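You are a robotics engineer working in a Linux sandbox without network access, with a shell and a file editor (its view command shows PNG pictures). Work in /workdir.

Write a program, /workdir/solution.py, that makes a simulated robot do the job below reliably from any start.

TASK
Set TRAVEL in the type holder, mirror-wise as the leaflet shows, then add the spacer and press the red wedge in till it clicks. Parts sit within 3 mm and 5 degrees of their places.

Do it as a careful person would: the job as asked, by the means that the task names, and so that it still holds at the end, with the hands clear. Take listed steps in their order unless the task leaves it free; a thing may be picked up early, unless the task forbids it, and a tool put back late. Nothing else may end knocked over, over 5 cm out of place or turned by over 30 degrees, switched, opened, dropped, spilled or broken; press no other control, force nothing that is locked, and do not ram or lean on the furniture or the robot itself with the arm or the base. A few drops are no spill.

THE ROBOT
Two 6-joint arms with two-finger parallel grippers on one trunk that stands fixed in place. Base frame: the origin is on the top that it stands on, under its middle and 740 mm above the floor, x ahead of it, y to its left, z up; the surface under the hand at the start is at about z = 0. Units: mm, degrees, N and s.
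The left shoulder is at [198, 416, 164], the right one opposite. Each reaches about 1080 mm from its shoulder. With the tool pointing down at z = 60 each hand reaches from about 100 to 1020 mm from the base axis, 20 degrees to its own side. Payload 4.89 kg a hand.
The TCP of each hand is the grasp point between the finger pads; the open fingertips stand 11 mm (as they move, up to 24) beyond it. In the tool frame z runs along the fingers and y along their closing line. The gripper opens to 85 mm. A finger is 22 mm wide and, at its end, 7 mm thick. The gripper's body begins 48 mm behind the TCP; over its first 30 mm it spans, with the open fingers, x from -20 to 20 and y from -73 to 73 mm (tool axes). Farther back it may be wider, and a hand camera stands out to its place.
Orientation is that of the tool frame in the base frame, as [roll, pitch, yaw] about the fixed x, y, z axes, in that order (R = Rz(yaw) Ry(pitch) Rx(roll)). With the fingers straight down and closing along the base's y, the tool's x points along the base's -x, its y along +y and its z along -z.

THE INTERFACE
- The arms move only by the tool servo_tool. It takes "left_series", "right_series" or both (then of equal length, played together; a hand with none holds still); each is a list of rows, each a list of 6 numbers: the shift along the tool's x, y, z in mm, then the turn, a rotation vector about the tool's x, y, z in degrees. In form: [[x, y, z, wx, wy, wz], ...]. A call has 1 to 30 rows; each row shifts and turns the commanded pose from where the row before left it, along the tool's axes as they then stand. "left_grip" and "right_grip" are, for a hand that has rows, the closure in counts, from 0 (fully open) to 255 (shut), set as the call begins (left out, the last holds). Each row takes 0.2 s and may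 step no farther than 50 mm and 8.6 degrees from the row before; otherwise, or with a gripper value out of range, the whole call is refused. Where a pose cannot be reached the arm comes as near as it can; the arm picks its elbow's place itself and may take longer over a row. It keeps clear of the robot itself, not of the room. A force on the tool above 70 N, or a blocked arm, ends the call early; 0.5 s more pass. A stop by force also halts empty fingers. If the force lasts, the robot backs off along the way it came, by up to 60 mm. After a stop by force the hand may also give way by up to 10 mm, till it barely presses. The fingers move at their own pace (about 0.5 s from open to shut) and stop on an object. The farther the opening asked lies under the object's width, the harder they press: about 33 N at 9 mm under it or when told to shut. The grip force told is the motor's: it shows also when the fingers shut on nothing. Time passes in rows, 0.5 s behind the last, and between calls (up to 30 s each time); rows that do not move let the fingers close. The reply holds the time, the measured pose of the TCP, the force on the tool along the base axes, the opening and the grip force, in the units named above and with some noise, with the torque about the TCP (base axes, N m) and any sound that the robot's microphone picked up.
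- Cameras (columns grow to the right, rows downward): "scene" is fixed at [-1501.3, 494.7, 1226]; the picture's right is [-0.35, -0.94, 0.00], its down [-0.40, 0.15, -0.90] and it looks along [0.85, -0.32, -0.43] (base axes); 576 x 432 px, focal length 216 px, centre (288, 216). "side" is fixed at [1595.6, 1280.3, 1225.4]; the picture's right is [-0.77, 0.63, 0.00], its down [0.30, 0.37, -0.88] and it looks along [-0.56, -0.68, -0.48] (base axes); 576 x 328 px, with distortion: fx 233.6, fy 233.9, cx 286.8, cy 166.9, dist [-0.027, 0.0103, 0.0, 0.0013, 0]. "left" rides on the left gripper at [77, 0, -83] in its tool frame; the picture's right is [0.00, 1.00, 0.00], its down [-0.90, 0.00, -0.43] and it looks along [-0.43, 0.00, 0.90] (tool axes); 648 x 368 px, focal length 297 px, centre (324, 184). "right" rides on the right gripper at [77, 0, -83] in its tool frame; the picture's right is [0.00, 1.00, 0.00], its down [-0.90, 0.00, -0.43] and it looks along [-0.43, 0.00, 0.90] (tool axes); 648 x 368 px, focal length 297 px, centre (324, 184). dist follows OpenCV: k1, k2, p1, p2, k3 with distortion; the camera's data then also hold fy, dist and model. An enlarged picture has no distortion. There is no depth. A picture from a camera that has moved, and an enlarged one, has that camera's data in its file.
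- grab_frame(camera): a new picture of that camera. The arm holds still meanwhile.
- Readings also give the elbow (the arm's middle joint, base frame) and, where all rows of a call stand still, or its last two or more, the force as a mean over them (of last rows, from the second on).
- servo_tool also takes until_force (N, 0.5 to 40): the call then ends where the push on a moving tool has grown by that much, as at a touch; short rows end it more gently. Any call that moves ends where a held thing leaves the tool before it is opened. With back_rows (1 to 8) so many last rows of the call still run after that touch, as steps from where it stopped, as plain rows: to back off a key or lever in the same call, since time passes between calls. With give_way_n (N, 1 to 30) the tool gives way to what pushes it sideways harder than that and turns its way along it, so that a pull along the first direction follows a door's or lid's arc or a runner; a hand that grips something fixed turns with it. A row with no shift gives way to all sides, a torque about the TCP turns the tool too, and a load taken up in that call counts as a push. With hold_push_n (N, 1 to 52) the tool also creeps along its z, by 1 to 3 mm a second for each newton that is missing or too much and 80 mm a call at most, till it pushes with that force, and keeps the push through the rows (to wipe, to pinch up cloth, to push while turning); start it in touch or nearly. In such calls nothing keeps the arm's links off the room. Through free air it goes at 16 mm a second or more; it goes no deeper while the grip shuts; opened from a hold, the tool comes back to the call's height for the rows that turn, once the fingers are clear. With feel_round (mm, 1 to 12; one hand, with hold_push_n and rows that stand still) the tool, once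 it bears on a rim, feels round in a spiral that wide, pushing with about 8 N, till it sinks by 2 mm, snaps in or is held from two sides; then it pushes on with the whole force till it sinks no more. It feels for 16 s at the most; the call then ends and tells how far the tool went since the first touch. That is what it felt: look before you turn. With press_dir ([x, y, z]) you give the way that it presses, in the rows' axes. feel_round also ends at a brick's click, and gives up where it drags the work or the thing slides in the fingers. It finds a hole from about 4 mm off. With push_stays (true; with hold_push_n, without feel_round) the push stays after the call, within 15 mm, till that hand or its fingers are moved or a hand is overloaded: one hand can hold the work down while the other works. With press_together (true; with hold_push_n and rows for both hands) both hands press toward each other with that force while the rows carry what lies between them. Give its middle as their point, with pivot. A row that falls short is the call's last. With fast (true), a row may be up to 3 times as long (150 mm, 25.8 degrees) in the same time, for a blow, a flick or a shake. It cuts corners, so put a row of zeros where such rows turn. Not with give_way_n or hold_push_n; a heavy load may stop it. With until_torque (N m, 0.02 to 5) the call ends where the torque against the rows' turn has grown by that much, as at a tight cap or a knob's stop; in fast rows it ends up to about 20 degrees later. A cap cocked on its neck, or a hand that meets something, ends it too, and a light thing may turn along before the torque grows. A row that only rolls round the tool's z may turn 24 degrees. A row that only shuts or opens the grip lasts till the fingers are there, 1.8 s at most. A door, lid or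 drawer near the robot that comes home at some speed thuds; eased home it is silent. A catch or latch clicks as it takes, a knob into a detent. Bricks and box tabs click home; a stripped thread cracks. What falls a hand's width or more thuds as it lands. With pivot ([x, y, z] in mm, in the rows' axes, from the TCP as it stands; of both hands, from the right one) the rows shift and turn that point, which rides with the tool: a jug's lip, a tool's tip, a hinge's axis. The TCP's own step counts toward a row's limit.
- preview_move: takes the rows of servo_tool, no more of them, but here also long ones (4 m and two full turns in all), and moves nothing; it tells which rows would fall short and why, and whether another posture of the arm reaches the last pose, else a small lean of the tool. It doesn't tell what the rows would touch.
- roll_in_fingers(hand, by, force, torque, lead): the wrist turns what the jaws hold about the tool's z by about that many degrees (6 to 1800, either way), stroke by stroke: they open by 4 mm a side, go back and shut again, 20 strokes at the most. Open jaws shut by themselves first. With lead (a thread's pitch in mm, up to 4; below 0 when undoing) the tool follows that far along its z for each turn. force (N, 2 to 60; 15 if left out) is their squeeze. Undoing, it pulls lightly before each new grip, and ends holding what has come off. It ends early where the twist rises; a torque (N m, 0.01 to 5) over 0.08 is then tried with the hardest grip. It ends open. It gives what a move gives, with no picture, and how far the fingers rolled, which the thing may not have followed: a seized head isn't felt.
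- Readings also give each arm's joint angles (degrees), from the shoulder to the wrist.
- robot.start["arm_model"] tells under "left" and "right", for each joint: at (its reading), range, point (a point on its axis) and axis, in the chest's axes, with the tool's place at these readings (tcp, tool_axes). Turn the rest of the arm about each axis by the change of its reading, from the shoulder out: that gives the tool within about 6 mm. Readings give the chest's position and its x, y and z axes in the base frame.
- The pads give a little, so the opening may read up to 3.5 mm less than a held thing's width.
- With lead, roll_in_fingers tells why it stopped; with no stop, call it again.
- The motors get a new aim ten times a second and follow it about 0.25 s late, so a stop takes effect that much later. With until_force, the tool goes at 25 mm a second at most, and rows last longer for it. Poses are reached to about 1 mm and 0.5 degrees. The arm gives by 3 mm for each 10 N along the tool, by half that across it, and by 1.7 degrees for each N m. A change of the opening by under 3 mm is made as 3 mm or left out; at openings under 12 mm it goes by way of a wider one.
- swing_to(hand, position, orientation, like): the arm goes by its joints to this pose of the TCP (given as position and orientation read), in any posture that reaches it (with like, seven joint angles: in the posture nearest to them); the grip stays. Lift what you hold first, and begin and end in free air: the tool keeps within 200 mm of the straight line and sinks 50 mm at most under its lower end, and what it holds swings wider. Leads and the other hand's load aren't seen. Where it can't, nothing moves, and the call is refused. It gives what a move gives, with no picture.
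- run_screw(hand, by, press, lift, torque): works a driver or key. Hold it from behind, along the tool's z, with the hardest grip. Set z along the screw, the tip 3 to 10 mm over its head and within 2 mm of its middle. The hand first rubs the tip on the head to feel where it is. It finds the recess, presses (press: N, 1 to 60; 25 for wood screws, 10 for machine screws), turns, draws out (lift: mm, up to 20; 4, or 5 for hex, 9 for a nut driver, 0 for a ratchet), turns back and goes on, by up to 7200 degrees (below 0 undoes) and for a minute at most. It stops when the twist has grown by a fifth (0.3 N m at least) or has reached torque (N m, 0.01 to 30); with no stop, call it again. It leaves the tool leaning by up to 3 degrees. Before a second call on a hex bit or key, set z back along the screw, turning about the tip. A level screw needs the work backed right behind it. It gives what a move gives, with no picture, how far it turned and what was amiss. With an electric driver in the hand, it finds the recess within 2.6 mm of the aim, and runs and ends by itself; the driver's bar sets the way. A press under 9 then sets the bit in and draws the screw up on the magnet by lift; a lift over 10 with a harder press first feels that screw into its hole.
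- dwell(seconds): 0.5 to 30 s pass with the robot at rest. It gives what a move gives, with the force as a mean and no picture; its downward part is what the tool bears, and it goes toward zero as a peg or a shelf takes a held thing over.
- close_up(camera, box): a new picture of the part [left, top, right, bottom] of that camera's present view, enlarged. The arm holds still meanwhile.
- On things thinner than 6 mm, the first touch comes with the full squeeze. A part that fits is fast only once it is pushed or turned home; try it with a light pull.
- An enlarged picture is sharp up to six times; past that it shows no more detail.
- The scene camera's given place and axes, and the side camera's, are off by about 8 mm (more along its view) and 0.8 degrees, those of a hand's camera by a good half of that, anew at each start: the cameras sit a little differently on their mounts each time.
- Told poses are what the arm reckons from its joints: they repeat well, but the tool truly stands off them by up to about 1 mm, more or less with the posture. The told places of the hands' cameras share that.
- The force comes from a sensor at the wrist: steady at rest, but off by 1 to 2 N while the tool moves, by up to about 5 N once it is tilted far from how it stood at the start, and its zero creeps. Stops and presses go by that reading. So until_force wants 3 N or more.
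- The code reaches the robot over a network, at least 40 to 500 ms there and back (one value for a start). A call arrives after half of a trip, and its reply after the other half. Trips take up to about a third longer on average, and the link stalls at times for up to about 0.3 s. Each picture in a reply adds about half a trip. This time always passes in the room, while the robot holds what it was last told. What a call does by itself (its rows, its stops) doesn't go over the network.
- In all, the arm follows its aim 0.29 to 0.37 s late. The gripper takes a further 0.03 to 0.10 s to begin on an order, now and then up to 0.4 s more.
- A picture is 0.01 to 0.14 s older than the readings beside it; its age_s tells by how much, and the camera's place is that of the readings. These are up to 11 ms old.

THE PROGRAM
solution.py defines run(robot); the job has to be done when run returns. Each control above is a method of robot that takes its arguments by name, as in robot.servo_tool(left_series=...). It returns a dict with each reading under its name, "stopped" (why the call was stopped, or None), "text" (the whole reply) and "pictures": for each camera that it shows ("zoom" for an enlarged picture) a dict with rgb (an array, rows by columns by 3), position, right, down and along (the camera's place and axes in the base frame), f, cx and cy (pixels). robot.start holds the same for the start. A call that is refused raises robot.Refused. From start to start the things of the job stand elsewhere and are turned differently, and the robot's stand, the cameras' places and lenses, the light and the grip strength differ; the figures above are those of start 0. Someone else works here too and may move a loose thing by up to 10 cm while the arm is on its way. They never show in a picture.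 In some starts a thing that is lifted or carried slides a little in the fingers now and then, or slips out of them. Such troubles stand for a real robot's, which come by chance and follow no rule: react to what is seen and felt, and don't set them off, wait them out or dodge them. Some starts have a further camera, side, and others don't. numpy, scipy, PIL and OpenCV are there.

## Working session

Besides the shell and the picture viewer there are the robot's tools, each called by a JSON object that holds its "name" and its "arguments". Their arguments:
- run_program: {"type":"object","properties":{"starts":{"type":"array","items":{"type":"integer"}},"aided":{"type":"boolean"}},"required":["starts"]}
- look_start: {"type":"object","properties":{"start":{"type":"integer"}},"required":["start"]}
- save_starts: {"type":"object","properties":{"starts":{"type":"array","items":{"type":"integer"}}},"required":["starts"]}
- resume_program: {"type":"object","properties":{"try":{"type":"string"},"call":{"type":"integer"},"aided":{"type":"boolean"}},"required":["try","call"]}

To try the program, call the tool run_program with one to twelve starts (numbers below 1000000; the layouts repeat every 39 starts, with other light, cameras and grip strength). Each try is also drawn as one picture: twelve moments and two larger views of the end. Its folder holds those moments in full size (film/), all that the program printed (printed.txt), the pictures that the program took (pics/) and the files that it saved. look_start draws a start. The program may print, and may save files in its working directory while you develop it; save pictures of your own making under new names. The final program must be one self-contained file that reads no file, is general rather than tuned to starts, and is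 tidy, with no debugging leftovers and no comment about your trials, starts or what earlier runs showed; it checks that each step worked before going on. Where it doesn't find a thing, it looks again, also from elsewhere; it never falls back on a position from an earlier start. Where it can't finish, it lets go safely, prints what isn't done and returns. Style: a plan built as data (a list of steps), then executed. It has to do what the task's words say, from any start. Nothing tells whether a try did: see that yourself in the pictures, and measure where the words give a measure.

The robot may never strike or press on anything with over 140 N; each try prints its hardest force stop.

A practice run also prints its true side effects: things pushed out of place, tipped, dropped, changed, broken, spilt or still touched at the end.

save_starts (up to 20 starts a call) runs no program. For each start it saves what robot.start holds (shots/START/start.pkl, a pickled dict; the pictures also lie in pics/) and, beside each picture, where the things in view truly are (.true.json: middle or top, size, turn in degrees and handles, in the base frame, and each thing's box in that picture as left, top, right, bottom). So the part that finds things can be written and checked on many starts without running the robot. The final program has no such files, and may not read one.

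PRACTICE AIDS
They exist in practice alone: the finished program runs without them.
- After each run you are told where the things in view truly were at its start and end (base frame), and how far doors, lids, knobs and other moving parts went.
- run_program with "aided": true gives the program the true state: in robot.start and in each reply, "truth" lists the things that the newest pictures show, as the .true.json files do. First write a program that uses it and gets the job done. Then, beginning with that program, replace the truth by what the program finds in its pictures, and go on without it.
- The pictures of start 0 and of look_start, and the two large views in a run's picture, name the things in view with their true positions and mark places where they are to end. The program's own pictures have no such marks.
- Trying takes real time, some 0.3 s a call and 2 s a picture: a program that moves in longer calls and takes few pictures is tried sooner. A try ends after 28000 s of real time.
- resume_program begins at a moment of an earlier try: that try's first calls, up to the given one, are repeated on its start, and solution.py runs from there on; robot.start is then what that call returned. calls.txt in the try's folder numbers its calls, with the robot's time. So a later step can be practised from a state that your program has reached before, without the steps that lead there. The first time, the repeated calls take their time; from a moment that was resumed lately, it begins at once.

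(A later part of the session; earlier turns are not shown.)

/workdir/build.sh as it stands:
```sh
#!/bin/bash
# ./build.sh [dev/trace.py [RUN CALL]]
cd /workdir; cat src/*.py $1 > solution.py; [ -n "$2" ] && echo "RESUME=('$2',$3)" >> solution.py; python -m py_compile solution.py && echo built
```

```bash
cd /workdir; grep "next_move\|TROUBLE\|drag\|pick " runs/043_start115/log.txt | cut -c1-230 | head -70
```

```text
  95.9    next_move  -> [right,[168.2 395.2   8.4][-88.3   0.2   8.7],G([  3.3 -24.6  10.3][-81.2  22.1  26.2] w28 c152),[336.7 451.7   8.7][ -88.3    0.2 -171.3],[0. 0. 0.][0. 0. 0.]]
  95.9 pick L [168.2 395.2   8.4][-88.3   0.2   8.7] G([  3.3 -24.6  10.3][-81.2  22.1  26.2] w28 c152) [0. 0. 0.][0. 0. 0.]
 109.0 TROUBLE set the L the arm cannot get there
 204.3    next_move  -> [right,[168.2 395.2   8.4][-88.3   0.2   8.7],G([  8.6 -18.8  12.5][-94.3  -5.   25.1] w26 c180),[342.3 451.1   8.7][-88.3   0.2 158.7],[0. 0. 0.][0. 0. 0.]]
 204.3 pick L [168.2 395.2   8.4][-88.3   0.2   8.7] G([  8.6 -18.8  12.5][-94.3  -5.   25.1] w26 c180) [0. 0. 0.][0. 0. 0.]
 221.0 TROUBLE set the L the arm cannot get there
 317.1    next_move  -> [right,[168.2 395.2   8.4][-88.3   0.2   8.7],G([  2.3 -21.7  11.3][-87.9   8.6  24.8] w26 c182),[336.7 451.7   8.7][ -88.3    0.2 -171.3],[0. 0. 0.][0. 0. 0.]]
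 317.1 pick L [168.2 395.2   8.4][-88.3   0.2   8.7] G([  2.3 -21.7  11.3][-87.9   8.6  24.8] w26 c182) [0. 0. 0.][0. 0. 0.]
 330.9 TROUBLE set the L the arm cannot get there
 444.4    next_move  -> [right,[168.2 395.2   8.4][-88.3   0.2   8.7],G([  2.4 -23.4   9.7][-73.1  35.4  29.6] w28 c122),[340.  430.    8.7][-88.3   0.2   8.7],[0. 0. 0.][0. 0. 0.]]
 444.4 pick L [168.2 395.2   8.4][-88.3   0.2   8.7] G([  2.4 -23.4   9.7][-73.1  35.4  29.6] w28 c122) [0. 0. 0.][0. 0. 0.]
 459.8 TROUBLE set the L the arm cannot get there
 585.5    next_move  -> [right,[168.2 395.2   8.4][-88.3   0.2   8.7],G([  5.5 -20.9   9.2][  77.4  -20.3 -143.3] w28 c157),[331.5 449.5   8.7][ -88.3    0.2 -141.3],[0. 0. 0.][0. 0. 0.]]
 585.5 pick L [168.2 395.2   8.4][-88.3   0.2   8.7] G([  5.5 -20.9   9.2][  77.4  -20.3 -143.3] w28 c157) [0. 0. 0.][0. 0. 0.]
 604.7 TROUBLE set the L the arm cannot get there
 738.4    next_move  -> [right,[168.2 395.2   8.4][-88.3   0.2   8.7],G([ 15.6 -22.8   9.3][  86.4   -8.1 -145.1] w26 c186),[331.5 449.5   8.7][ -88.3    0.2 -141.3],[0. 0. 0.][0. 0. 0.]]
 738.4 pick L [168.2 395.2   8.4][-88.3   0.2   8.7] G([ 15.6 -22.8   9.3][  86.4   -8.1 -145.1] w26 c186) [0. 0. 0.][0. 0. 0.]
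 754.6 TROUBLE set the L the arm fell short of its aim
 902.2    next_move  -> [right,[168.1 395.7   8.4][-88.3   0.2   9. ],G([  6.  -21.   10.7][  86.3   -8.4 -145.1] w26 c187),[331.4 449.4   8.7][ -88.3    0.2 -141. ],[0. 0. 0.][0. 0. 0.]]
 902.2 pick L [168.1 395.7   8.4][-88.3   0.2   9. ] G([  6.  -21.   10.7][  86.3   -8.4 -145.1] w26 c187) [0. 0. 0.][0. 0. 0.]
 917.2 TROUBLE set the L the arm cannot get there
1074.5    next_move  -> [right,[168.1 395.7   8.4][-88.3   0.2   9. ],G([ 11.4 -21.6   9.8][  84.9   -7.6 -135. ] w26 c192),[331.4 449.4   8.7][ -88.3    0.2 -141. ],[0. 0. 0.][0. 0. 0.]]
1074.5 pick L [168.1 395.7   8.4][-88.3   0.2   9. ] G([ 11.4 -21.6   9.8][  84.9   -7.6 -135. ] w26 c192) [0. 0. 0.][0. 0. 0.]
1090.5 TROUBLE set the L the arm cannot get there
1255.7    next_move  -> [right,[168.1 395.7   8.4][-88.3   0.2   9. ],G([ 11.4 -21.6   9.8][-84.9   7.6  45. ] w26 c192),[328.  444.8   8.7][ -88.3    0.2 -111. ],[0. 0. 0.][0. 0. 0.]]
1255.7 pick L [168.1 395.7   8.4][-88.3   0.2   9. ] G([ 11.4 -21.6   9.8][-84.9   7.6  45. ] w26 c192) [0. 0. 0.][0. 0. 0.]
1272.7 TROUBLE set the L the arm cannot get there
1433.0    next_move  -> [right,[168.1 395.7   8.4][-88.3   0.2   9. ],G([  6.  -21.   12.3][  94.9    3.9 -145. ] w26 c192),[336.6 451.7   8.7][ -88.3    0.2 -171. ],[0. 0. 0.][0. 0. 0.]]
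1433.0 pick L [168.1 395.7   8.4][-88.3   0.2   9. ] G([  6.  -21.   12.3][  94.9    3.9 -145. ] w26 c192) [0. 0. 0.][0. 0. 0.]
1461.3 TROUBLE set the L the arm cannot get there
1640.7    next_move  -> [left,[168.1 395.7   8.4][-88.3   0.2   9. ],G([ 11.4 -21.6   9.8][  84.9   -7.6 -135. ] w26 c192),[340.  430.    8.7][-88.3   0.2   9. ],[0. 0. 0.][0. 0. 0.]]
1655.7 pick L [168.1 395.7   8.4][-88.3   0.2   9. ] G([ 11.4 -21.6   9.8][  84.9   -7.6 -135. ] w26 c192) [0. 0. 0.][0. 0. 0.]
1668.1 TROUBLE set the L the arm cannot get there
1807.9    next_move  -> [left,[168.1 395.7   8.4][-88.3   0.2   9. ],G([ 11.4 -21.6   9.8][-84.9   7.6  45. ] w26 c192),[340.  430.    8.7][-88.3   0.2   9. ],[0. 0. 0.][0. 0. 0.]]
1807.9 pick L [168.1 395.7   8.4][-88.3   0.2   9. ] G([ 11.4 -21.6   9.8][-84.9   7.6  45. ] w26 c192) [0. 0. 0.][0. 0. 0.]
1830.2 TROUBLE set the L the arm cannot get there
1970.2    next_move  -> None
1970.2 TROUBLE set the L no grip will take it to its place
2043.1    next_move  -> [right,[168.1 395.1   8.2][-88.1   0.3   8.5],G([ 10.4 -24.9   7.2][-81.4  22.1  26. ] w28 c147),[331.5 449.5   8.7][ -88.1    0.3 -141.5],[0. 0. 0.][0. 0. 0.]]
2058.2 pick L [168.1 395.1   8.2][-88.1   0.3   8.5] G([ 10.4 -24.9   7.2][-81.4  22.1  26. ] w28 c147) [0. 0. 0.][0. 0. 0.]
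2068.5 TROUBLE set the L the arm fell short of its aim
2098.5    next_move  -> [left,[337.8 453.    8.5][ -88.1    0.3 -166.6],G([  0.  -13.9 -13.2][  0. -30. -90.] w14 c60),[340.  430.   24.1][180.   0.  30.],[0. 0. 0.][0. 0. 0.]]
2107.3 pick L [337.8 453.    8.5][ -88.1    0.3 -166.6] G([  0.  -13.9 -13.2][  0. -30. -90.] w14 c60) [0. 0. 0.][0. 0. 0.]
2134.8    next_move  -> [right,[340.  430.   24.1][180.   0.  30.],G([-18.3   0.  -14.4][ 0. 45.  0.] w17 c66),[ 99.  230.    7.3][-0. 90.  0.],[0. 0. 0.][0. 0. 0.]]
2140.3 pick L [340.  430.   24.1][180.   0.  30.] G([-18.3   0.  -14.4][ 0. 45.  0.] w17 c66) [0. 0. 0.][0. 0. 0.]
2167.3    next_move  -> [right,[ 99.  230.    7.3][-0. 90.  0.],G([-18.3   0.   29.3][180. -45.   0.] w17 c45),[110.  230.    0.1][0. 0. 0.],[0. 0. 0.][0. 0. 0.]]
2167.3 pick L [ 99.  230.    7.3][-0. 90.  0.] G([-18.3   0.   29.3][180. -45.   0.] w17 c45) [0. 0. 0.][0. 0. 0.]
2173.1 TROUBLE set the L it has shifted
2174.1    next_move  -> [right,[ 99.8 229.6   7.2][-179.  -90.    0.],G([18.3  0.  29.3][180.  45.   0.] w17 c45),[110.  230.    0.1][0. 0. 0.],[0. 0. 0.][0. 0. 0.]]
2174.1 pick L [ 99.8 229.6   7.2][-179.  -90.    0.] G([18.3  0.  29.3][180.  45.   0.] w17 c45) [0. 0. 0.][0. 0. 0.]
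2197.3 TROUBLE set the L it did not stay as it was put
2225.1    next_move  -> [right,[109.7 229.4   0. ][ 0.   0.  -0.2],G([ 1.7  0.  37.9][180. -30. 180.] w17 c33),None,[0. 0. 0.][0. 0. 0.]]
2225.1 pick L [109.7 229.4   0. ][ 0.   0.  -0.2] G([ 1.7  0.  37.9][180. -30. 180.] w17 c33) [0. 0. 0.][0. 0. 0.]
2246.6    next_move  -> [right,[276.  349.4   0.7][   0.     0.  -131.1],G([-1.1  0.  38.3][180. -20. 180.] w17 c27),None,[0. 0. 0.][0. 0. 0.]]
2246.6 pick spacer [276.  349.4   0.7][   0.     0.  -131.1] G([-1.1  0.  38.3][180. -20. 180.] w17 c27) [0. 0. 0.][0. 0. 0.]
2293.7    next_move  -> [right,[173.7 292.3   2.4][ -0.  -77.1 -38.8],G([23.2  0.  11.2][180.   77.1   0. ] w17 c5),[310.  280.7   1.8][ -0.  -77.1  90. ],[0. 0. 0.][0. 0. 0.]]
2293.7 pick wedge [173.7 292.3   2.4][ -0.  -77.1 -38.8] G([23.2  0.  11.2][180.   77.1   0. ] w17 c5) [0. 0. 0.][0. 0. 0.]
2319.1    next_move  -> [left,[310.  280.7   1.8][ -0.  -77.1  90. ],G([17.9  0.  33.4][180.   38.5   0. ] w17 c39),[170.  190.    0.1][ 0.  0. 30.],[0. 0. 0.][0. 0. 0.]]
2323.1 pick wedge [310.  280.7   1.8][ -0.  -77.1  90. ] G([17.9  0.  33.4][180.   38.5   0. ] w17 c39) [0. 0. 0.][0. 0. 0.]
2337.2 TROUBLE set the wedge stopped in row 9 (left hand): the held thing left the tool; the commanded pose is now the measured one
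2365.7    next_move  -> [right,[194.2 277.6   7.3][13.1 90.   0. ],G([-21.   0.  11.][-90.   0. -90.] w22 c0),[335.5 349.5   6.9][120.  90.   0.],[0. 0. 0.][0. 0. 0.]]
2375.0 pick wedge [194.2 277.6   7.3][13.1 90.   0. ] G([-21.   0.  11.][-90.   0. -90.] w22 c0) [0. 0. 0.][0. 0. 0.]
2392.4    next_move  -> [left,[335.5 349.5   6.9][120.  90.   0.],G([-20.7   0.   23. ][180. -60.   0.] w17 c60),[330.  340.    0.1][ 0.  0. 60.],[0. 0. 0.][0. 0. 0.]]
2397.3 pick wedge [335.5 349.5   6.9][120.  90.   0.] G([-20.7   0.   23. ][180. -60.   0.] w17 c60) [0. 0. 0.][0. 0. 0.]
2420.5    next_move  -> [left,[330.  340.    0.1][ 0.  0. 60.],G([-16.1   0.   36.9][180. -40.   0.] w17 c52),None,[0. 0. 0.][0. 0. 0.]]
2420.5 pick wedge [330.  340.    0.1][ 0.  0. 60.] G([-16.1   0.   36.9][180. -40.   0.] w17 c52) [0. 0. 0.][0. 0. 0.]
```

```bash
cd /workdir; ./build.sh dev/trace.py
```

```text
built
```

{"name": "run_program", "arguments": {"starts": [180,193,190,183,175,171,172,173,174,176,177,178], "aided": true}}

```text
start 180: the program ran to its end; ended at 878 s after 363 calls; force stops 0; side effects: none; picture: runs/044_start180/film.png
truly, at the start (base frame, mm): brass letter t type middle [154.0, 706.0, 17.0], turned -82.0 degrees; brass letter r type middle [214.0, 588.0, 17.0], turned 98.0 degrees; brass letter a type middle [239.0, 718.0, 17.0], turned 98.0 degrees; brass letter v type middle [160.0, 665.0, 17.0], turned -82.0 degrees; brass letter e type middle [245.0, 677.0, 17.0], turned -82.0 degrees; brass letter l type middle [197.0, 712.0, 17.0], turned 8.0 degrees; steel spacer middle [326.0, 224.0, 10.0], turned -60.0 degrees; red locking wedge middle [163.0, 127.0, 4.0], turned -81.0 degrees; wooden palm middle [320.0, -113.0, 57.0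], turned -90.0 degrees; brass letter n type middle [202.0, 671.0, 17.0], turned -82.0 degrees; brass letter f type middle [251.0, 635.0, 17.0], turned -82.0 degrees; brass letter p type middle [208.0, 629.0, 17.0], turned -82.0 degrees; type case middle [205.0, 650.0, 6.0], turned -82.0 degrees; brass letter k type middle [257.0, 594.0, 17.0], turned 8.0 degrees; brass letter w type middle [166.0, 623.0, 17.0], turned 98.0 degrees; medium wooden finger middle [185.0, -39.0, 50.0], turned -90.0 degrees
truly, at the end (base frame, mm): brass letter t type middle [220.0, 390.0, 38.0], turned -90.0 degrees; brass letter r type middle [220.0, 406.0, 38.0], turned -90.0 degrees; brass letter a type middle [220.0, 422.0, 38.0], turned -90.0 degrees; brass letter v type middle [220.0, 438.0, 38.0], turned -90.0 degrees; brass letter e type middle [220.0, 454.0, 38.0], turned -90.0 degrees; brass letter l type middle [220.0, 468.0, 38.0], turned -90.0 degrees; steel spacer middle [220.0, 482.0, 36.0], turned 91.0 degrees; red locking wedge middle [220.0, 496.0, 37.0], turned -90.0 degrees; brass letter y type middle [171.0, 582.0, 17.0], turned -82.0 degrees; brass letter k type middle [257.0, 594.0, 17.0], turned 8.0 degrees; foil stamp leaflet middle [453.0, 529.0, 133.0], turned -79.0 degrees; brass letter p type middle [208.0, 629.0, 17.0], turned -82.0 degrees; brass letter w type middle [166.0, 623.0, 17.0], turned 98.0 degrees; brass letter f type middle [251.0, 635.0, 17.0], turned -82.0 degrees; type case middle [205.0, 650.0, 6.0], turned -82.0 degrees; brass letter n type middle [202.0, 671.0, 17.0], turned -82.0 degrees
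TRAVEL is set and the wedge has clicked in.
96 pics 587s cpu 33 rss 243

start 193: the program ran to its end; ended at 1280 s after 541 calls; force stops 0; side effects: none; picture: runs/044_start193/film.png
truly, at the start (base frame, mm): brass letter t type middle [244.0, 727.0, 17.0], turned -123.0 degrees; brass letter a type middle [316.0, 681.0, 17.0], turned 57.0 degrees; brass letter e type middle [294.0, 645.0, 17.0], turned -123.0 degrees; brass letter l type middle [280.0, 704.0, 17.0], turned -33.0 degrees; steel spacer middle [276.0, 349.0, 10.0], turned -131.0 degrees; wooden palm middle [320.0, -113.0, 57.0], turned -90.0 degrees; foil order slip middle [435.0, 130.0, 0.0], turned -96.0 degrees; passport cover middle [310.0, 135.0, 5.0], turned -94.0 degrees; brass letter n type middle [257.0, 669.0, 17.0], turned -123.0 degrees; palm block middle [320.0, -118.0, 15.0], turned -90.0 degrees; type case middle [246.0, 651.0, 6.0], turned -123.0 degrees; brass letter p type middle [235.0, 633.0, 17.0], turned -123.0 degrees; finger block middle [185.0, -85.0, 10.0], turned -90.0 degrees; brass letter f type middle [271.0, 610.0, 17.0], turned -123.0 degrees; brass letter k type middle [249.0, 575.0, 17.0], turned -33.0 degrees
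truly, at the end (base frame, mm): brass letter t type middle [220.0, 390.0, 38.0], turned -90.0 degrees; brass letter r type middle [220.0, 406.0, 38.0], turned -90.0 degrees; brass letter a type middle [220.0, 422.0, 38.0], turned -90.0 degrees; brass letter v type middle [220.0, 438.0, 38.0], turned -90.0 degrees; brass letter e type middle [220.0, 454.0, 38.0], turned -90.0 degrees; brass letter l type middle [220.0, 468.0, 38.0], turned -90.0 degrees; steel spacer middle [220.0, 483.0, 36.0], turned -90.0 degrees; red locking wedge middle [220.0, 496.0, 37.0], turned -90.0 degrees; foil stamp leaflet middle [495.0, 439.0, 133.0], turned -89.0 degrees; brass letter p type middle [235.0, 633.0, 17.0], turned -123.0 degrees; brass letter y type middle [176.0, 621.0, 17.0], turned -123.0 degrees; brass letter w type middle [199.0, 656.0, 17.0], turned 57.0 degrees; type case middle [246.0, 651.0, 6.0], turned -123.0 degrees; passport cover middle [310.0, 135.0, 5.0], turned -94.0 degrees; wooden palm middle [320.0, -113.0, 57.0], turned -90.0 degrees; foil order slip middle [435.0, 130.0, 0.0], turned -96.0 degrees
set the V: stopped in row 6 (left hand): the held thing left the tool; the commanded pose is now the measured one
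set the V: stopped in row 6 (right hand): the held thing left the tool; the commanded pose is now the measured one
set the V: it has shifted
set the V: the hand met something before the part stood
set the E: stopped in row 6 (right hand): the held thing left the tool; the commanded pose is now the measured one
set the spacer: stopped in row 6 (right hand): the held thing left the tool; the commanded pose is now the measured one
TRAVEL is set and the wedge has clicked in.
161 pics 970s cpu 197 rss 295

start 190: the program ran to its end; ended at 874 s after 404 calls; force stops 0; side effects: none; picture: runs/044_start190/film.png
truly, at the start (base frame, mm): brass letter t type middle [149.0, 638.0, 17.0], turned -83.0 degrees; brass letter a type middle [234.0, 648.0, 17.0], turned 97.0 degrees; brass letter v type middle [154.0, 596.0, 17.0], turned -83.0 degrees; brass letter l type middle [191.0, 643.0, 17.0], turned 7.0 degrees; foil order slip middle [485.0, 80.0, 0.0], turned -96.0 degrees; foil stamp leaflet middle [476.0, 402.0, 133.0], turned -74.0 degrees; passport cover middle [360.0, 85.0, 5.0], turned -94.0 degrees; wooden palm middle [370.0, -163.0, 57.0], turned -90.0 degrees; wooden thumb middle [235.0, -39.0, 44.0], turned -90.0 degrees; palm block middle [370.0, -168.0, 15.0], turned -90.0 degrees; medium wooden finger middle [235.0, -89.0, 50.0], turned -90.0 degrees; finger block middle [235.0, -135.0, 10.0], turned -90.0 degrees; medium wooden finger middle [235.0, -227.0, 50.0], turned -90.0 degrees; brass letter n type middle [197.0, 601.0, 17.0], turned -83.0 degrees
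truly, at the end (base frame, mm): brass letter t type middle [270.0, 340.0, 38.0], turned -90.0 degrees; brass letter r type middle [270.0, 356.0, 38.0], turned -90.0 degrees; brass letter a type middle [270.0, 372.0, 38.0], turned -90.0 degrees; brass letter v type middle [270.0, 388.0, 38.0], turned -90.0 degrees; brass letter e type middle [270.0, 404.0, 38.0], turned -90.0 degrees; brass letter l type middle [270.0, 418.0, 38.0], turned -90.0 degrees; steel spacer middle [270.0, 431.0, 36.0], turned -90.0 degrees; red locking wedge middle [270.0, 446.0, 37.0], turned -91.0 degrees; brass letter k type middle [250.0, 523.0, 17.0], turned 7.0 degrees; brass letter y type middle [164.0, 513.0, 17.0], turned -83.0 degrees; foil stamp leaflet middle [476.0, 402.0, 133.0], turned -74.0 degrees; brass letter p type middle [202.0, 559.0, 17.0], turned -83.0 degrees; brass letter f type middle [244.0, 565.0, 17.0], turned -83.0 degrees; brass letter w type middle [159.0, 554.0, 17.0], turned 97.0 degrees; type case middle [199.0, 580.0, 6.0], turned -83.0 degrees; brass letter n type middle [197.0, 601.0, 17.0], turned -83.0 degrees
set the V: it is no longer where it was
set the wedge: stopped in row 25 (right hand): the held thing left the tool; the commanded pose is now the measured one
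TRAVEL is set and the wedge has clicked in.
122 pics 621s cpu 57 rss 268

start 183: the program ran to its end; ended at 1039 s after 486 calls; force stops 0; side effects: none; picture: runs/044_start183/film.png
truly, at the start (base frame, mm): brass letter a type middle [244.0, 767.0, 17.0], turned 91.0 degrees; brass letter e type middle [245.0, 725.0, 17.0], turned -89.0 degrees; red locking wedge middle [339.0, 442.0, 4.0], turned -178.0 degrees; foil order slip middle [485.0, 130.0, 0.0], turned -96.0 degrees; passport cover middle [360.0, 135.0, 5.0], turned -94.0 degrees; wooden palm middle [370.0, -113.0, 57.0], turned -90.0 degrees; brass letter f type middle [246.0, 683.0, 17.0], turned -89.0 degrees; palm block middle [370.0, -118.0, 15.0], turned -90.0 degrees; type case middle [202.0, 703.0, 6.0], turned -89.0 degrees; brass letter k type middle [247.0, 641.0, 17.0], turned 1.0 degrees; finger block middle [235.0, -85.0, 10.0], turned -90.0 degrees; foil stamp leaflet middle [504.0, 438.0, 133.0], turned -91.0 degrees
truly, at the end (base frame, mm): brass letter t type middle [270.0, 390.0, 38.0], turned -90.0 degrees; brass letter r type middle [270.0, 406.0, 38.0], turned -90.0 degrees; brass letter a type middle [270.0, 422.0, 38.0], turned -90.0 degrees; brass letter v type middle [270.0, 438.0, 38.0], turned -90.0 degrees; brass letter e type middle [270.0, 454.0, 38.0], turned -90.0 degrees; brass letter l type middle [270.0, 468.0, 38.0], turned -90.0 degrees; steel spacer middle [270.0, 481.0, 36.0], turned 90.0 degrees; red locking wedge middle [270.0, 496.0, 37.0], turned -90.0 degrees; brass letter k type middle [247.0, 641.0, 17.0], turned 1.0 degrees; brass letter f type middle [246.0, 683.0, 17.0], turned -89.0 degrees; brass letter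 y type middle [161.0, 639.0, 17.0], turned -89.0 degrees; brass letter p type middle [203.0, 682.0, 17.0], turned -89.0 degrees; brass letter w type middle [160.0, 681.0, 17.0], turned 91.0 degrees; type case middle [202.0, 703.0, 6.0], turned -89.0 degrees; brass letter n type middle [202.0, 724.0, 17.0], turned -89.0 degrees; foil stamp leaflet middle [504.0, 438.0, 133.0], turned -91.0 degrees
set the R: stopped in row 6 (right hand): the held thing left the tool; the commanded pose is now the measured one
set the spacer: stopped in row 12 (right hand): the held thing left the tool; the commanded pose is now the measured one
TRAVEL is set and the wedge has clicked in.
135 pics 722s cpu 62 rss 284

start 175: the program ran to its end; ended at 641 s after 323 calls; force stops 0; side effects: none; picture: runs/044_start175/film.png
truly, at the start (base frame, mm): brass letter t type middle [262.0, 736.0, 17.0], turned -71.0 degrees; brass letter r type middle [344.0, 631.0, 17.0], turned 109.0 degrees; brass letter a type middle [344.0, 764.0, 17.0], turned 109.0 degrees; brass letter v type middle [276.0, 696.0, 17.0], turned -71.0 degrees; brass letter e type middle [357.0, 724.0, 17.0], turned -71.0 degrees; brass letter l type middle [303.0, 750.0, 17.0], turned 19.0 degrees; steel spacer middle [186.0, 446.0, 10.0], turned 146.0 degrees; red locking wedge middle [367.0, 221.0, 4.0], turned -59.0 degrees; foil order slip middle [485.0, 130.0, 0.0], turned -96.0 degrees; passport cover middle [360.0, 135.0, 5.0], turned -94.0 degrees; wooden palm middle [370.0, -113.0, 57.0], turned -90.0 degrees; wooden thumb middle [235.0, 11.0, 44.0], turned -90.0 degrees; foil stamp leaflet middle [560.0, 451.0, 133.0], turned -88.0 degrees; palm block middle [370.0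, -118.0, 15.0], turned -90.0 degrees; medium wooden finger middle [235.0, -39.0, 50.0], turned -90.0 degrees; brass letter k type middle [385.0, 644.0, 17.0], turned 19.0 degrees
truly, at the end (base frame, mm): brass letter t type middle [270.0, 390.0, 38.0], turned -90.0 degrees; brass letter r type middle [270.0, 406.0, 38.0], turned -90.0 degrees; brass letter a type middle [270.0, 422.0, 38.0], turned -90.0 degrees; brass letter v type middle [270.0, 438.0, 38.0], turned -90.0 degrees; brass letter e type middle [270.0, 454.0, 38.0], turned -90.0 degrees; brass letter l type middle [270.0, 468.0, 38.0], turned -90.0 degrees; steel spacer middle [270.0, 481.0, 36.0], turned -90.0 degrees; red locking wedge middle [270.0, 496.0, 37.0], turned -90.0 degrees; brass letter y type middle [303.0, 617.0, 17.0], turned -71.0 degrees; brass letter w type middle [290.0, 656.0, 17.0], turned 109.0 degrees; brass letter k type middle [385.0, 645.0, 17.0], turned 19.0 degrees; brass letter p type middle [330.0, 670.0, 17.0], turned -71.0 degrees; foil stamp leaflet middle [560.0, 451.0, 133.0], turned -88.0 degrees; brass letter f type middle [371.0, 684.0, 17.0], turned -71.0 degrees; type case middle [323.0, 690.0, 6.0], turned -71.0 degrees; brass letter n type middle [317.0, 710.0, 17.0], turned -71.0 degrees
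TRAVEL is set and the wedge has clicked in.
88 pics 437s cpu 32 rss 236

start 171: the program ran to its end; ended at 652 s after 341 calls; force stops 0; side effects: none; picture: runs/044_start171/film.png
truly, at the start (base frame, mm): brass letter t type middle [370.0, 432.0, 17.0], turned -124.0 degrees; brass letter r type middle [335.0, 303.0, 17.0], turned 56.0 degrees; brass letter a type middle [442.0, 383.0, 17.0], turned 56.0 degrees; brass letter v type middle [347.0, 397.0, 17.0], turned -124.0 degrees; brass letter e type middle [418.0, 349.0, 17.0], turned -124.0 degrees; brass letter l type middle [406.0, 407.0, 17.0], turned -34.0 degrees; brass letter n type middle [382.0, 373.0, 17.0], turned -124.0 degrees; type case middle [371.0, 355.0, 6.0], turned -124.0 degrees; brass letter f type middle [395.0, 314.0, 17.0], turned -124.0 degrees; brass letter w type middle [323.0, 362.0, 17.0], turned 56.0 degrees; brass letter k type middle [371.0, 279.0, 17.0], turned -34.0 degrees; foil stamp leaflet middle [490.0, 59.0, 133.0], turned -147.0 degrees
truly, at the end (base frame, mm): brass letter t type middle [219.0, 120.0, 38.0], turned -135.0 degrees; brass letter r type middle [230.0, 131.0, 38.0], turned -135.0 degrees; brass letter a type middle [242.0, 143.0, 38.0], turned -135.0 degrees; brass letter v type middle [253.0, 155.0, 38.0], turned -135.0 degrees; brass letter e type middle [264.0, 165.0, 38.0], turned -135.0 degrees; brass letter l type middle [274.0, 176.0, 38.0], turned -135.0 degrees; steel spacer middle [284.0, 185.0, 36.0], turned 45.0 degrees; red locking wedge middle [294.0, 195.0, 37.0], turned -136.0 degrees; brass letter k type middle [371.0, 279.0, 17.0], turned -34.0 degrees; brass letter y type middle [300.0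, 327.0, 17.0], turned -124.0 degrees; brass letter f type middle [395.0, 314.0, 17.0], turned -124.0 degrees; brass letter p type middle [359.0, 338.0, 17.0], turned -124.0 degrees; foil stamp leaflet middle [490.0, 59.0, 133.0], turned -147.0 degrees; brass letter w type middle [323.0, 362.0, 17.0], turned 56.0 degrees; type case middle [371.0, 355.0, 6.0], turned -124.0 degrees; brass letter n type middle [382.0, 373.0, 17.0], turned -124.0 degrees
set the V: stopped in row 8 (left hand): the held thing left the tool; the commanded pose is now the measured one
set the E: it is no longer where it was
TRAVEL is set and the wedge has clicked in.
112 pics 480s cpu 43 rss 248

start 172: the program ran to its end; ended at 524 s after 282 calls; force stops 0; side effects: none; picture: runs/044_start172/film.png
truly, at the start (base frame, mm): brass letter t type middle [365.0, 683.0, 17.0], turned -120.0 degrees; brass letter r type middle [339.0, 552.0, 17.0], turned 60.0 degrees; brass letter a type middle [440.0, 640.0, 17.0], turned 60.0 degrees; brass letter v type middle [344.0, 646.0, 17.0], turned -120.0 degrees; brass letter e type middle [419.0, 603.0, 17.0], turned -120.0 degrees; brass letter l type middle [402.0, 661.0, 17.0], turned -30.0 degrees; steel spacer middle [189.0, 383.0, 10.0], turned -8.0 degrees; red locking wedge middle [256.0, 179.0, 4.0], turned -44.0 degrees; wooden thumb middle [285.0, -89.0, 44.0], turned -90.0 degrees; passport cover middle [410.0, 35.0, 5.0], turned -94.0 degrees; medium wooden finger middle [285.0, -139.0, 50.0], turned -90.0 degrees; wooden palm middle [420.0, -213.0, 57.0], turned -90.0 degrees; short wooden finger middle [285.0, -185.0, 42.0], turned -90.0 degrees; foil order slip middle [535.0, 30.0, 0.0],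 turned -96.0 degrees; long wooden finger middle [285.0, -231.0, 56.0], turned -90.0 degrees; finger block middle [285.0, -185.0, 10.0], turned -90.0 degrees
truly, at the end (base frame, mm): brass letter t type middle [320.0, 290.0, 38.0], turned -90.0 degrees; brass letter r type middle [320.0, 306.0, 38.0], turned -90.0 degrees; brass letter a type middle [320.0, 322.0, 38.0], turned -90.0 degrees; brass letter v type middle [320.0, 338.0, 38.0], turned -90.0 degrees; brass letter e type middle [320.0, 354.0, 38.0], turned -90.0 degrees; brass letter l type middle [320.0, 368.0, 38.0], turned -90.0 degrees; steel spacer middle [320.0, 381.0, 36.0], turned 90.0 degrees; red locking wedge middle [320.0, 396.0, 37.0], turned -90.0 degrees; brass letter k type middle [376.0, 531.0, 17.0], turned -30.0 degrees; brass letter y type middle [302.0, 574.0, 17.0], turned -120.0 degrees; brass letter f type middle [397.0, 567.0, 17.0], turned -120.0 degrees; foil stamp leaflet middle [613.0, 351.0, 133.0], turned -88.0 degrees; brass letter p type middle [360.0, 588.0, 17.0], turned -120.0 degrees; brass letter w type middle [323.0, 610.0, 17.0], turned 60.0 degrees; type case middle [371.0, 607.0, 6.0], turned -120.0 degrees; brass letter n type middle [381.0, 625.0, 17.0], turned -120.0 degrees
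TRAVEL is set and the wedge has clicked in.
88 pics 372s cpu 30 rss 248

start 173: the program ran to its end; ended at 524 s after 262 calls; force stops 0; side effects: none; picture: runs/044_start173/film.png
truly, at the start (base frame, mm): brass letter t type middle [370.0, 487.0, 17.0], turned -138.0 degrees; brass letter r type middle [306.0, 370.0, 17.0], turned 42.0 degrees; brass letter a type middle [428.0, 423.0, 17.0], turned 42.0 degrees; brass letter v type middle [339.0, 459.0, 17.0], turned -138.0 degrees; brass letter e type middle [397.0, 395.0, 17.0], turned -138.0 degrees; brass letter l type middle [399.0, 455.0, 17.0], turned -48.0 degrees; red locking wedge middle [179.0, 216.0, 4.0], turned -4.0 degrees; brass letter n type middle [368.0, 427.0, 17.0], turned -138.0 degrees; brass letter p type middle [337.0, 399.0, 17.0], turned -138.0 degrees; brass letter f type middle [366.0, 367.0, 17.0], turned -138.0 degrees; brass letter w type middle [308.0, 430.0, 17.0], turned 42.0 degrees; type case middle [352.0, 413.0, 6.0], turned -138.0 degrees; brass letter k type middle [335.0, 338.0, 17.0], turned -48.0 degrees; brass letter y type middle [277.0, 402.0, 17.0], turned -138.0 degrees; foil stamp leaflet middle [455.0, 16.0, 133.0], turned -139.0 degrees
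truly, at the end (base frame, mm): brass letter t type middle [219.0, 120.0, 38.0], turned -135.0 degrees; brass letter r type middle [230.0, 131.0, 38.0], turned -135.0 degrees; brass letter a type middle [242.0, 143.0, 38.0], turned -135.0 degrees; brass letter v type middle [253.0, 155.0, 38.0], turned -135.0 degrees; brass letter e type middle [264.0, 165.0, 38.0], turned -135.0 degrees; brass letter l type middle [274.0, 176.0, 38.0], turned -135.0 degrees; steel spacer middle [284.0, 185.0, 36.0], turned -135.0 degrees; red locking wedge middle [294.0, 195.0, 37.0], turned -135.0 degrees; brass letter k type middle [335.0, 338.0, 17.0], turned -48.0 degrees; foil stamp leaflet middle [455.0, 16.0, 133.0], turned -139.0 degrees; brass letter f type middle [366.0, 367.0, 17.0], turned -138.0 degrees; brass letter y type middle [277.0, 402.0, 17.0], turned -138.0 degrees; brass letter p type middle [337.0, 399.0, 17.0], turned -138.0 degrees; brass letter w type middle [308.0, 430.0, 17.0], turned 42.0 degrees; type case middle [352.0, 413.0, 6.0], turned -138.0 degrees; brass letter n type middle [368.0, 427.0, 17.0], turned -138.0 degrees
TRAVEL is set and the wedge has clicked in.
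76 pics 374s cpu 25 rss 212

start 174: the program ran to its end; ended at 655 s after 323 calls; force stops 0; side effects: none; picture: runs/044_start174/film.png
truly, at the start (base frame, mm): brass letter t type middle [305.0, 596.0, 17.0], turned -75.0 degrees; brass letter r type middle [380.0, 486.0, 17.0], turned 105.0 degrees; brass letter a type middle [388.0, 619.0, 17.0], turned 105.0 degrees; brass letter v type middle [316.0, 556.0, 17.0], turned -75.0 degrees; brass letter e type middle [399.0, 579.0, 17.0], turned -75.0 degrees; brass letter l type middle [347.0, 608.0, 17.0], turned 15.0 degrees; red locking wedge middle [427.0, 152.0, 4.0], turned 52.0 degrees; passport cover middle [410.0, 35.0, 5.0], turned -94.0 degrees; foil order slip middle [535.0, 30.0, 0.0], turned -96.0 degrees; wooden palm middle [420.0, -213.0, 57.0], turned -90.0 degrees; palm block middle [420.0, -218.0, 15.0], turned -90.0 degrees; finger block middle [285.0, -185.0, 10.0], turned -90.0 degrees; foil stamp leaflet middle [601.0, 356.0, 133.0], turned -88.0 degrees
truly, at the end (base frame, mm): brass letter t type middle [320.0, 290.0, 38.0], turned -90.0 degrees; brass letter r type middle [320.0, 306.0, 38.0], turned -90.0 degrees; brass letter a type middle [320.0, 322.0, 38.0], turned -90.0 degrees; brass letter v type middle [320.0, 338.0, 38.0], turned -90.0 degrees; brass letter e type middle [320.0, 354.0, 38.0], turned -90.0 degrees; brass letter l type middle [320.0, 368.0, 38.0], turned -90.0 degrees; steel spacer middle [320.0, 381.0, 36.0], turned 90.0 degrees; red locking wedge middle [320.0, 396.0, 37.0], turned -90.0 degrees; brass letter y type middle [339.0, 475.0, 17.0], turned -75.0 degrees; brass letter w type middle [328.0, 515.0, 17.0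], turned 105.0 degrees; brass letter k type middle [422.0, 498.0, 17.0], turned 15.0 degrees; brass letter p type middle [369.0, 527.0, 17.0], turned -75.0 degrees; brass letter f type middle [411.0, 538.0, 17.0], turned -75.0 degrees; type case middle [363.0, 547.0, 6.0], turned -75.0 degrees; brass letter n type middle [358.0, 567.0, 17.0], turned -75.0 degrees; foil stamp leaflet middle [601.0, 356.0, 133.0], turned -88.0 degrees
set the V: the fingers are 5.6 mm apart: the part is not squarely between them
TRAVEL is set and the wedge has clicked in.
102 pics 451s cpu 35 rss 268

start 176: the program ran to its end; ended at 420 s after 234 calls; force stops 0; side effects: none; picture: runs/044_start176/film.png
truly, at the start (base frame, mm): brass letter t type middle [437.0, 370.0, 17.0], turned -112.0 degrees; brass letter r type middle [429.0, 237.0, 17.0], turned 68.0 degrees; brass letter a type middle [516.0, 338.0, 17.0], turned 68.0 degrees; brass letter v type middle [421.0, 331.0, 17.0], turned -112.0 degrees; brass letter e type middle [500.0, 299.0, 17.0], turned -112.0 degrees; brass letter l type middle [477.0, 354.0, 17.0], turned -22.0 degrees; foil stamp leaflet middle [483.0, -24.0, 133.0], turned -135.0 degrees; brass letter n type middle [461.0, 315.0, 17.0], turned -112.0 degrees; brass letter w type middle [405.0, 293.0, 17.0], turned 68.0 degrees; type case middle [453.0, 296.0, 6.0], turned -112.0 degrees; brass letter p type middle [445.0, 276.0, 17.0], turned -112.0 degrees; brass letter y type middle [389.0, 254.0, 17.0], turned -112.0 degrees; brass letter f type middle [484.0, 260.0, 17.0], turned -112.0 degrees
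truly, at the end (base frame, mm): brass letter t type middle [219.0, 120.0, 38.0], turned -135.0 degrees; brass letter r type middle [230.0, 131.0, 38.0], turned -135.0 degrees; brass letter a type middle [242.0, 143.0, 38.0], turned -135.0 degrees; brass letter v type middle [253.0, 155.0, 38.0], turned -135.0 degrees; brass letter e type middle [264.0, 165.0, 38.0], turned -135.0 degrees; brass letter l type middle [275.0, 175.0, 38.0], turned -135.0 degrees; steel spacer middle [284.0, 185.0, 36.0], turned 45.0 degrees; red locking wedge middle [294.0, 195.0, 37.0], turned -135.0 degrees; brass letter y type middle [389.0, 254.0, 17.0], turned -112.0 degrees; brass letter w type middle [405.0, 293.0, 17.0], turned 68.0 degrees; brass letter k type middle [468.0, 221.0, 17.0], turned -22.0 degrees; brass letter p type middle [445.0, 276.0, 17.0], turned -112.0 degrees; type case middle [453.0, 296.0, 6.0], turned -112.0 degrees; brass letter f type middle [484.0, 260.0, 17.0], turned -112.0 degrees; foil stamp leaflet middle [483.0, -24.0, 133.0], turned -135.0 degrees; brass letter n type middle [461.0, 315.0, 17.0], turned -112.0 degrees
TRAVEL is set and the wedge has clicked in.
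72 pics 312s cpu 22 rss 222

start 177: the program ran to its end; ended at 442 s after 238 calls; force stops 0; side effects: none; picture: runs/044_start177/film.png
truly, at the start (base frame, mm): brass letter t type middle [513.0, 351.0, 17.0], turned -164.0 degrees; brass letter r type middle [404.0, 275.0, 17.0], turned 16.0 degrees; brass letter a type middle [538.0, 269.0, 17.0], turned 16.0 degrees; brass letter v type middle [473.0, 339.0, 17.0], turned -164.0 degrees; brass letter e type middle [497.0, 257.0, 17.0], turned -164.0 degrees; brass letter l type middle [525.0, 310.0, 17.0], turned -74.0 degrees; red locking wedge middle [232.0, 48.0, 4.0], turned -81.0 degrees; brass letter w type middle [433.0, 328.0, 17.0], turned 16.0 degrees; brass letter y type middle [392.0, 316.0, 17.0], turned -164.0 degrees; brass letter p type middle [445.0, 286.0, 17.0], turned -164.0 degrees; brass letter n type middle [485.0, 298.0, 17.0], turned -164.0 degrees; type case middle [465.0, 292.0, 6.0], turned -164.0 degrees; brass letter f type middle [457.0, 245.0, 17.0], turned -164.0 degrees; brass letter k type middle [417.0, 233.0, 17.0], turned -74.0 degrees; foil stamp leaflet middle [488.0, -27.0, 133.0], turned -134.0 degrees
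truly, at the end (base frame, mm): brass letter t type middle [219.0, 120.0, 38.0], turned -135.0 degrees; brass letter r type middle [230.0, 131.0, 38.0], turned -135.0 degrees; brass letter a type middle [242.0, 143.0, 38.0], turned -135.0 degrees; brass letter v type middle [254.0, 154.0, 38.0], turned -135.0 degrees; brass letter e type middle [264.0, 165.0, 38.0], turned -135.0 degrees; brass letter l type middle [274.0, 176.0, 38.0], turned -135.0 degrees; steel spacer middle [284.0, 185.0, 36.0], turned 45.0 degrees; red locking wedge middle [294.0, 195.0, 37.0], turned -135.0 degrees; brass letter k type middle [417.0, 233.0, 17.0], turned -74.0 degrees; brass letter y type middle [392.0, 316.0, 17.0], turned -164.0 degrees; brass letter f type middle [457.0, 245.0, 17.0], turned -164.0 degrees; brass letter p type middle [445.0, 286.0, 17.0], turned -164.0 degrees; brass letter w type middle [433.0, 328.0, 17.0], turned 16.0 degrees; type case middle [465.0, 292.0, 6.0], turned -164.0 degrees; foil stamp leaflet middle [488.0, -27.0, 133.0], turned -134.0 degrees; brass letter n type middle [485.0, 298.0, 17.0], turned -164.0 degrees
TRAVEL is set and the wedge has clicked in.
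72 pics 324s cpu 23 rss 208

start 178: the program ran to its end; ended at 670 s after 331 calls; force stops 0; side effects: none; picture: runs/044_start178/film.png
truly, at the start (base frame, mm): brass letter t type middle [217.0, 599.0, 17.0], turned -57.0 degrees; brass letter r type middle [322.0, 517.0, 17.0], turned 123.0 degrees; brass letter a type middle [290.0, 646.0, 17.0], turned 123.0 degrees; brass letter v type middle [240.0, 564.0, 17.0], turned -57.0 degrees; brass letter e type middle [312.0, 611.0, 17.0], turned -57.0 degrees; brass letter l type middle [254.0, 623.0, 17.0], turned 33.0 degrees; foil order slip middle [485.0, 30.0, 0.0], turned -96.0 degrees; passport cover middle [360.0, 35.0, 5.0], turned -94.0 degrees; wooden palm middle [370.0, -213.0, 57.0], turned -90.0 degrees; palm block middle [370.0, -218.0, 15.0], turned -90.0 degrees; finger block middle [235.0, -185.0, 10.0], turned -90.0 degrees; foil stamp leaflet middle [566.0, 405.0, 133.0], turned -91.0 degrees; brass letter n type middle [276.0, 588.0, 17.0], turned -57.0 degrees
truly, at the end (base frame, mm): brass letter t type middle [270.0, 290.0, 38.0], turned -90.0 degrees; brass letter r type middle [270.0, 306.0, 38.0], turned -90.0 degrees; brass letter a type middle [270.0, 322.0, 38.0], turned -90.0 degrees; brass letter v type middle [270.0, 338.0, 38.0], turned -90.0 degrees; brass letter e type middle [270.0, 354.0, 38.0], turned -90.0 degrees; brass letter l type middle [270.0, 368.0, 38.0], turned -90.0 degrees; steel spacer middle [270.0, 381.0, 36.0], turned -90.0 degrees; red locking wedge middle [270.0, 396.0, 37.0], turned -90.0 degrees; brass letter y type middle [286.0, 494.0, 17.0], turned -57.0 degrees; brass letter w type middle [263.0, 529.0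, 17.0], turned 123.0 degrees; brass letter p type middle [299.0, 552.0, 17.0], turned -57.0 degrees; brass letter k type middle [358.0, 540.0, 17.0], turned 33.0 degrees; type case middle [288.0, 570.0, 6.0], turned -57.0 degrees; brass letter f type middle [335.0, 576.0, 17.0], turned -57.0 degrees; brass letter n type middle [276.0, 588.0, 17.0], turned -57.0 degrees; foil stamp leaflet middle [566.0, 405.0, 133.0], turned -91.0 degrees
set the wedge: it is no longer where it was
TRAVEL is set and the wedge has clicked in.
102 pics 464s cpu 37 rss 265
```

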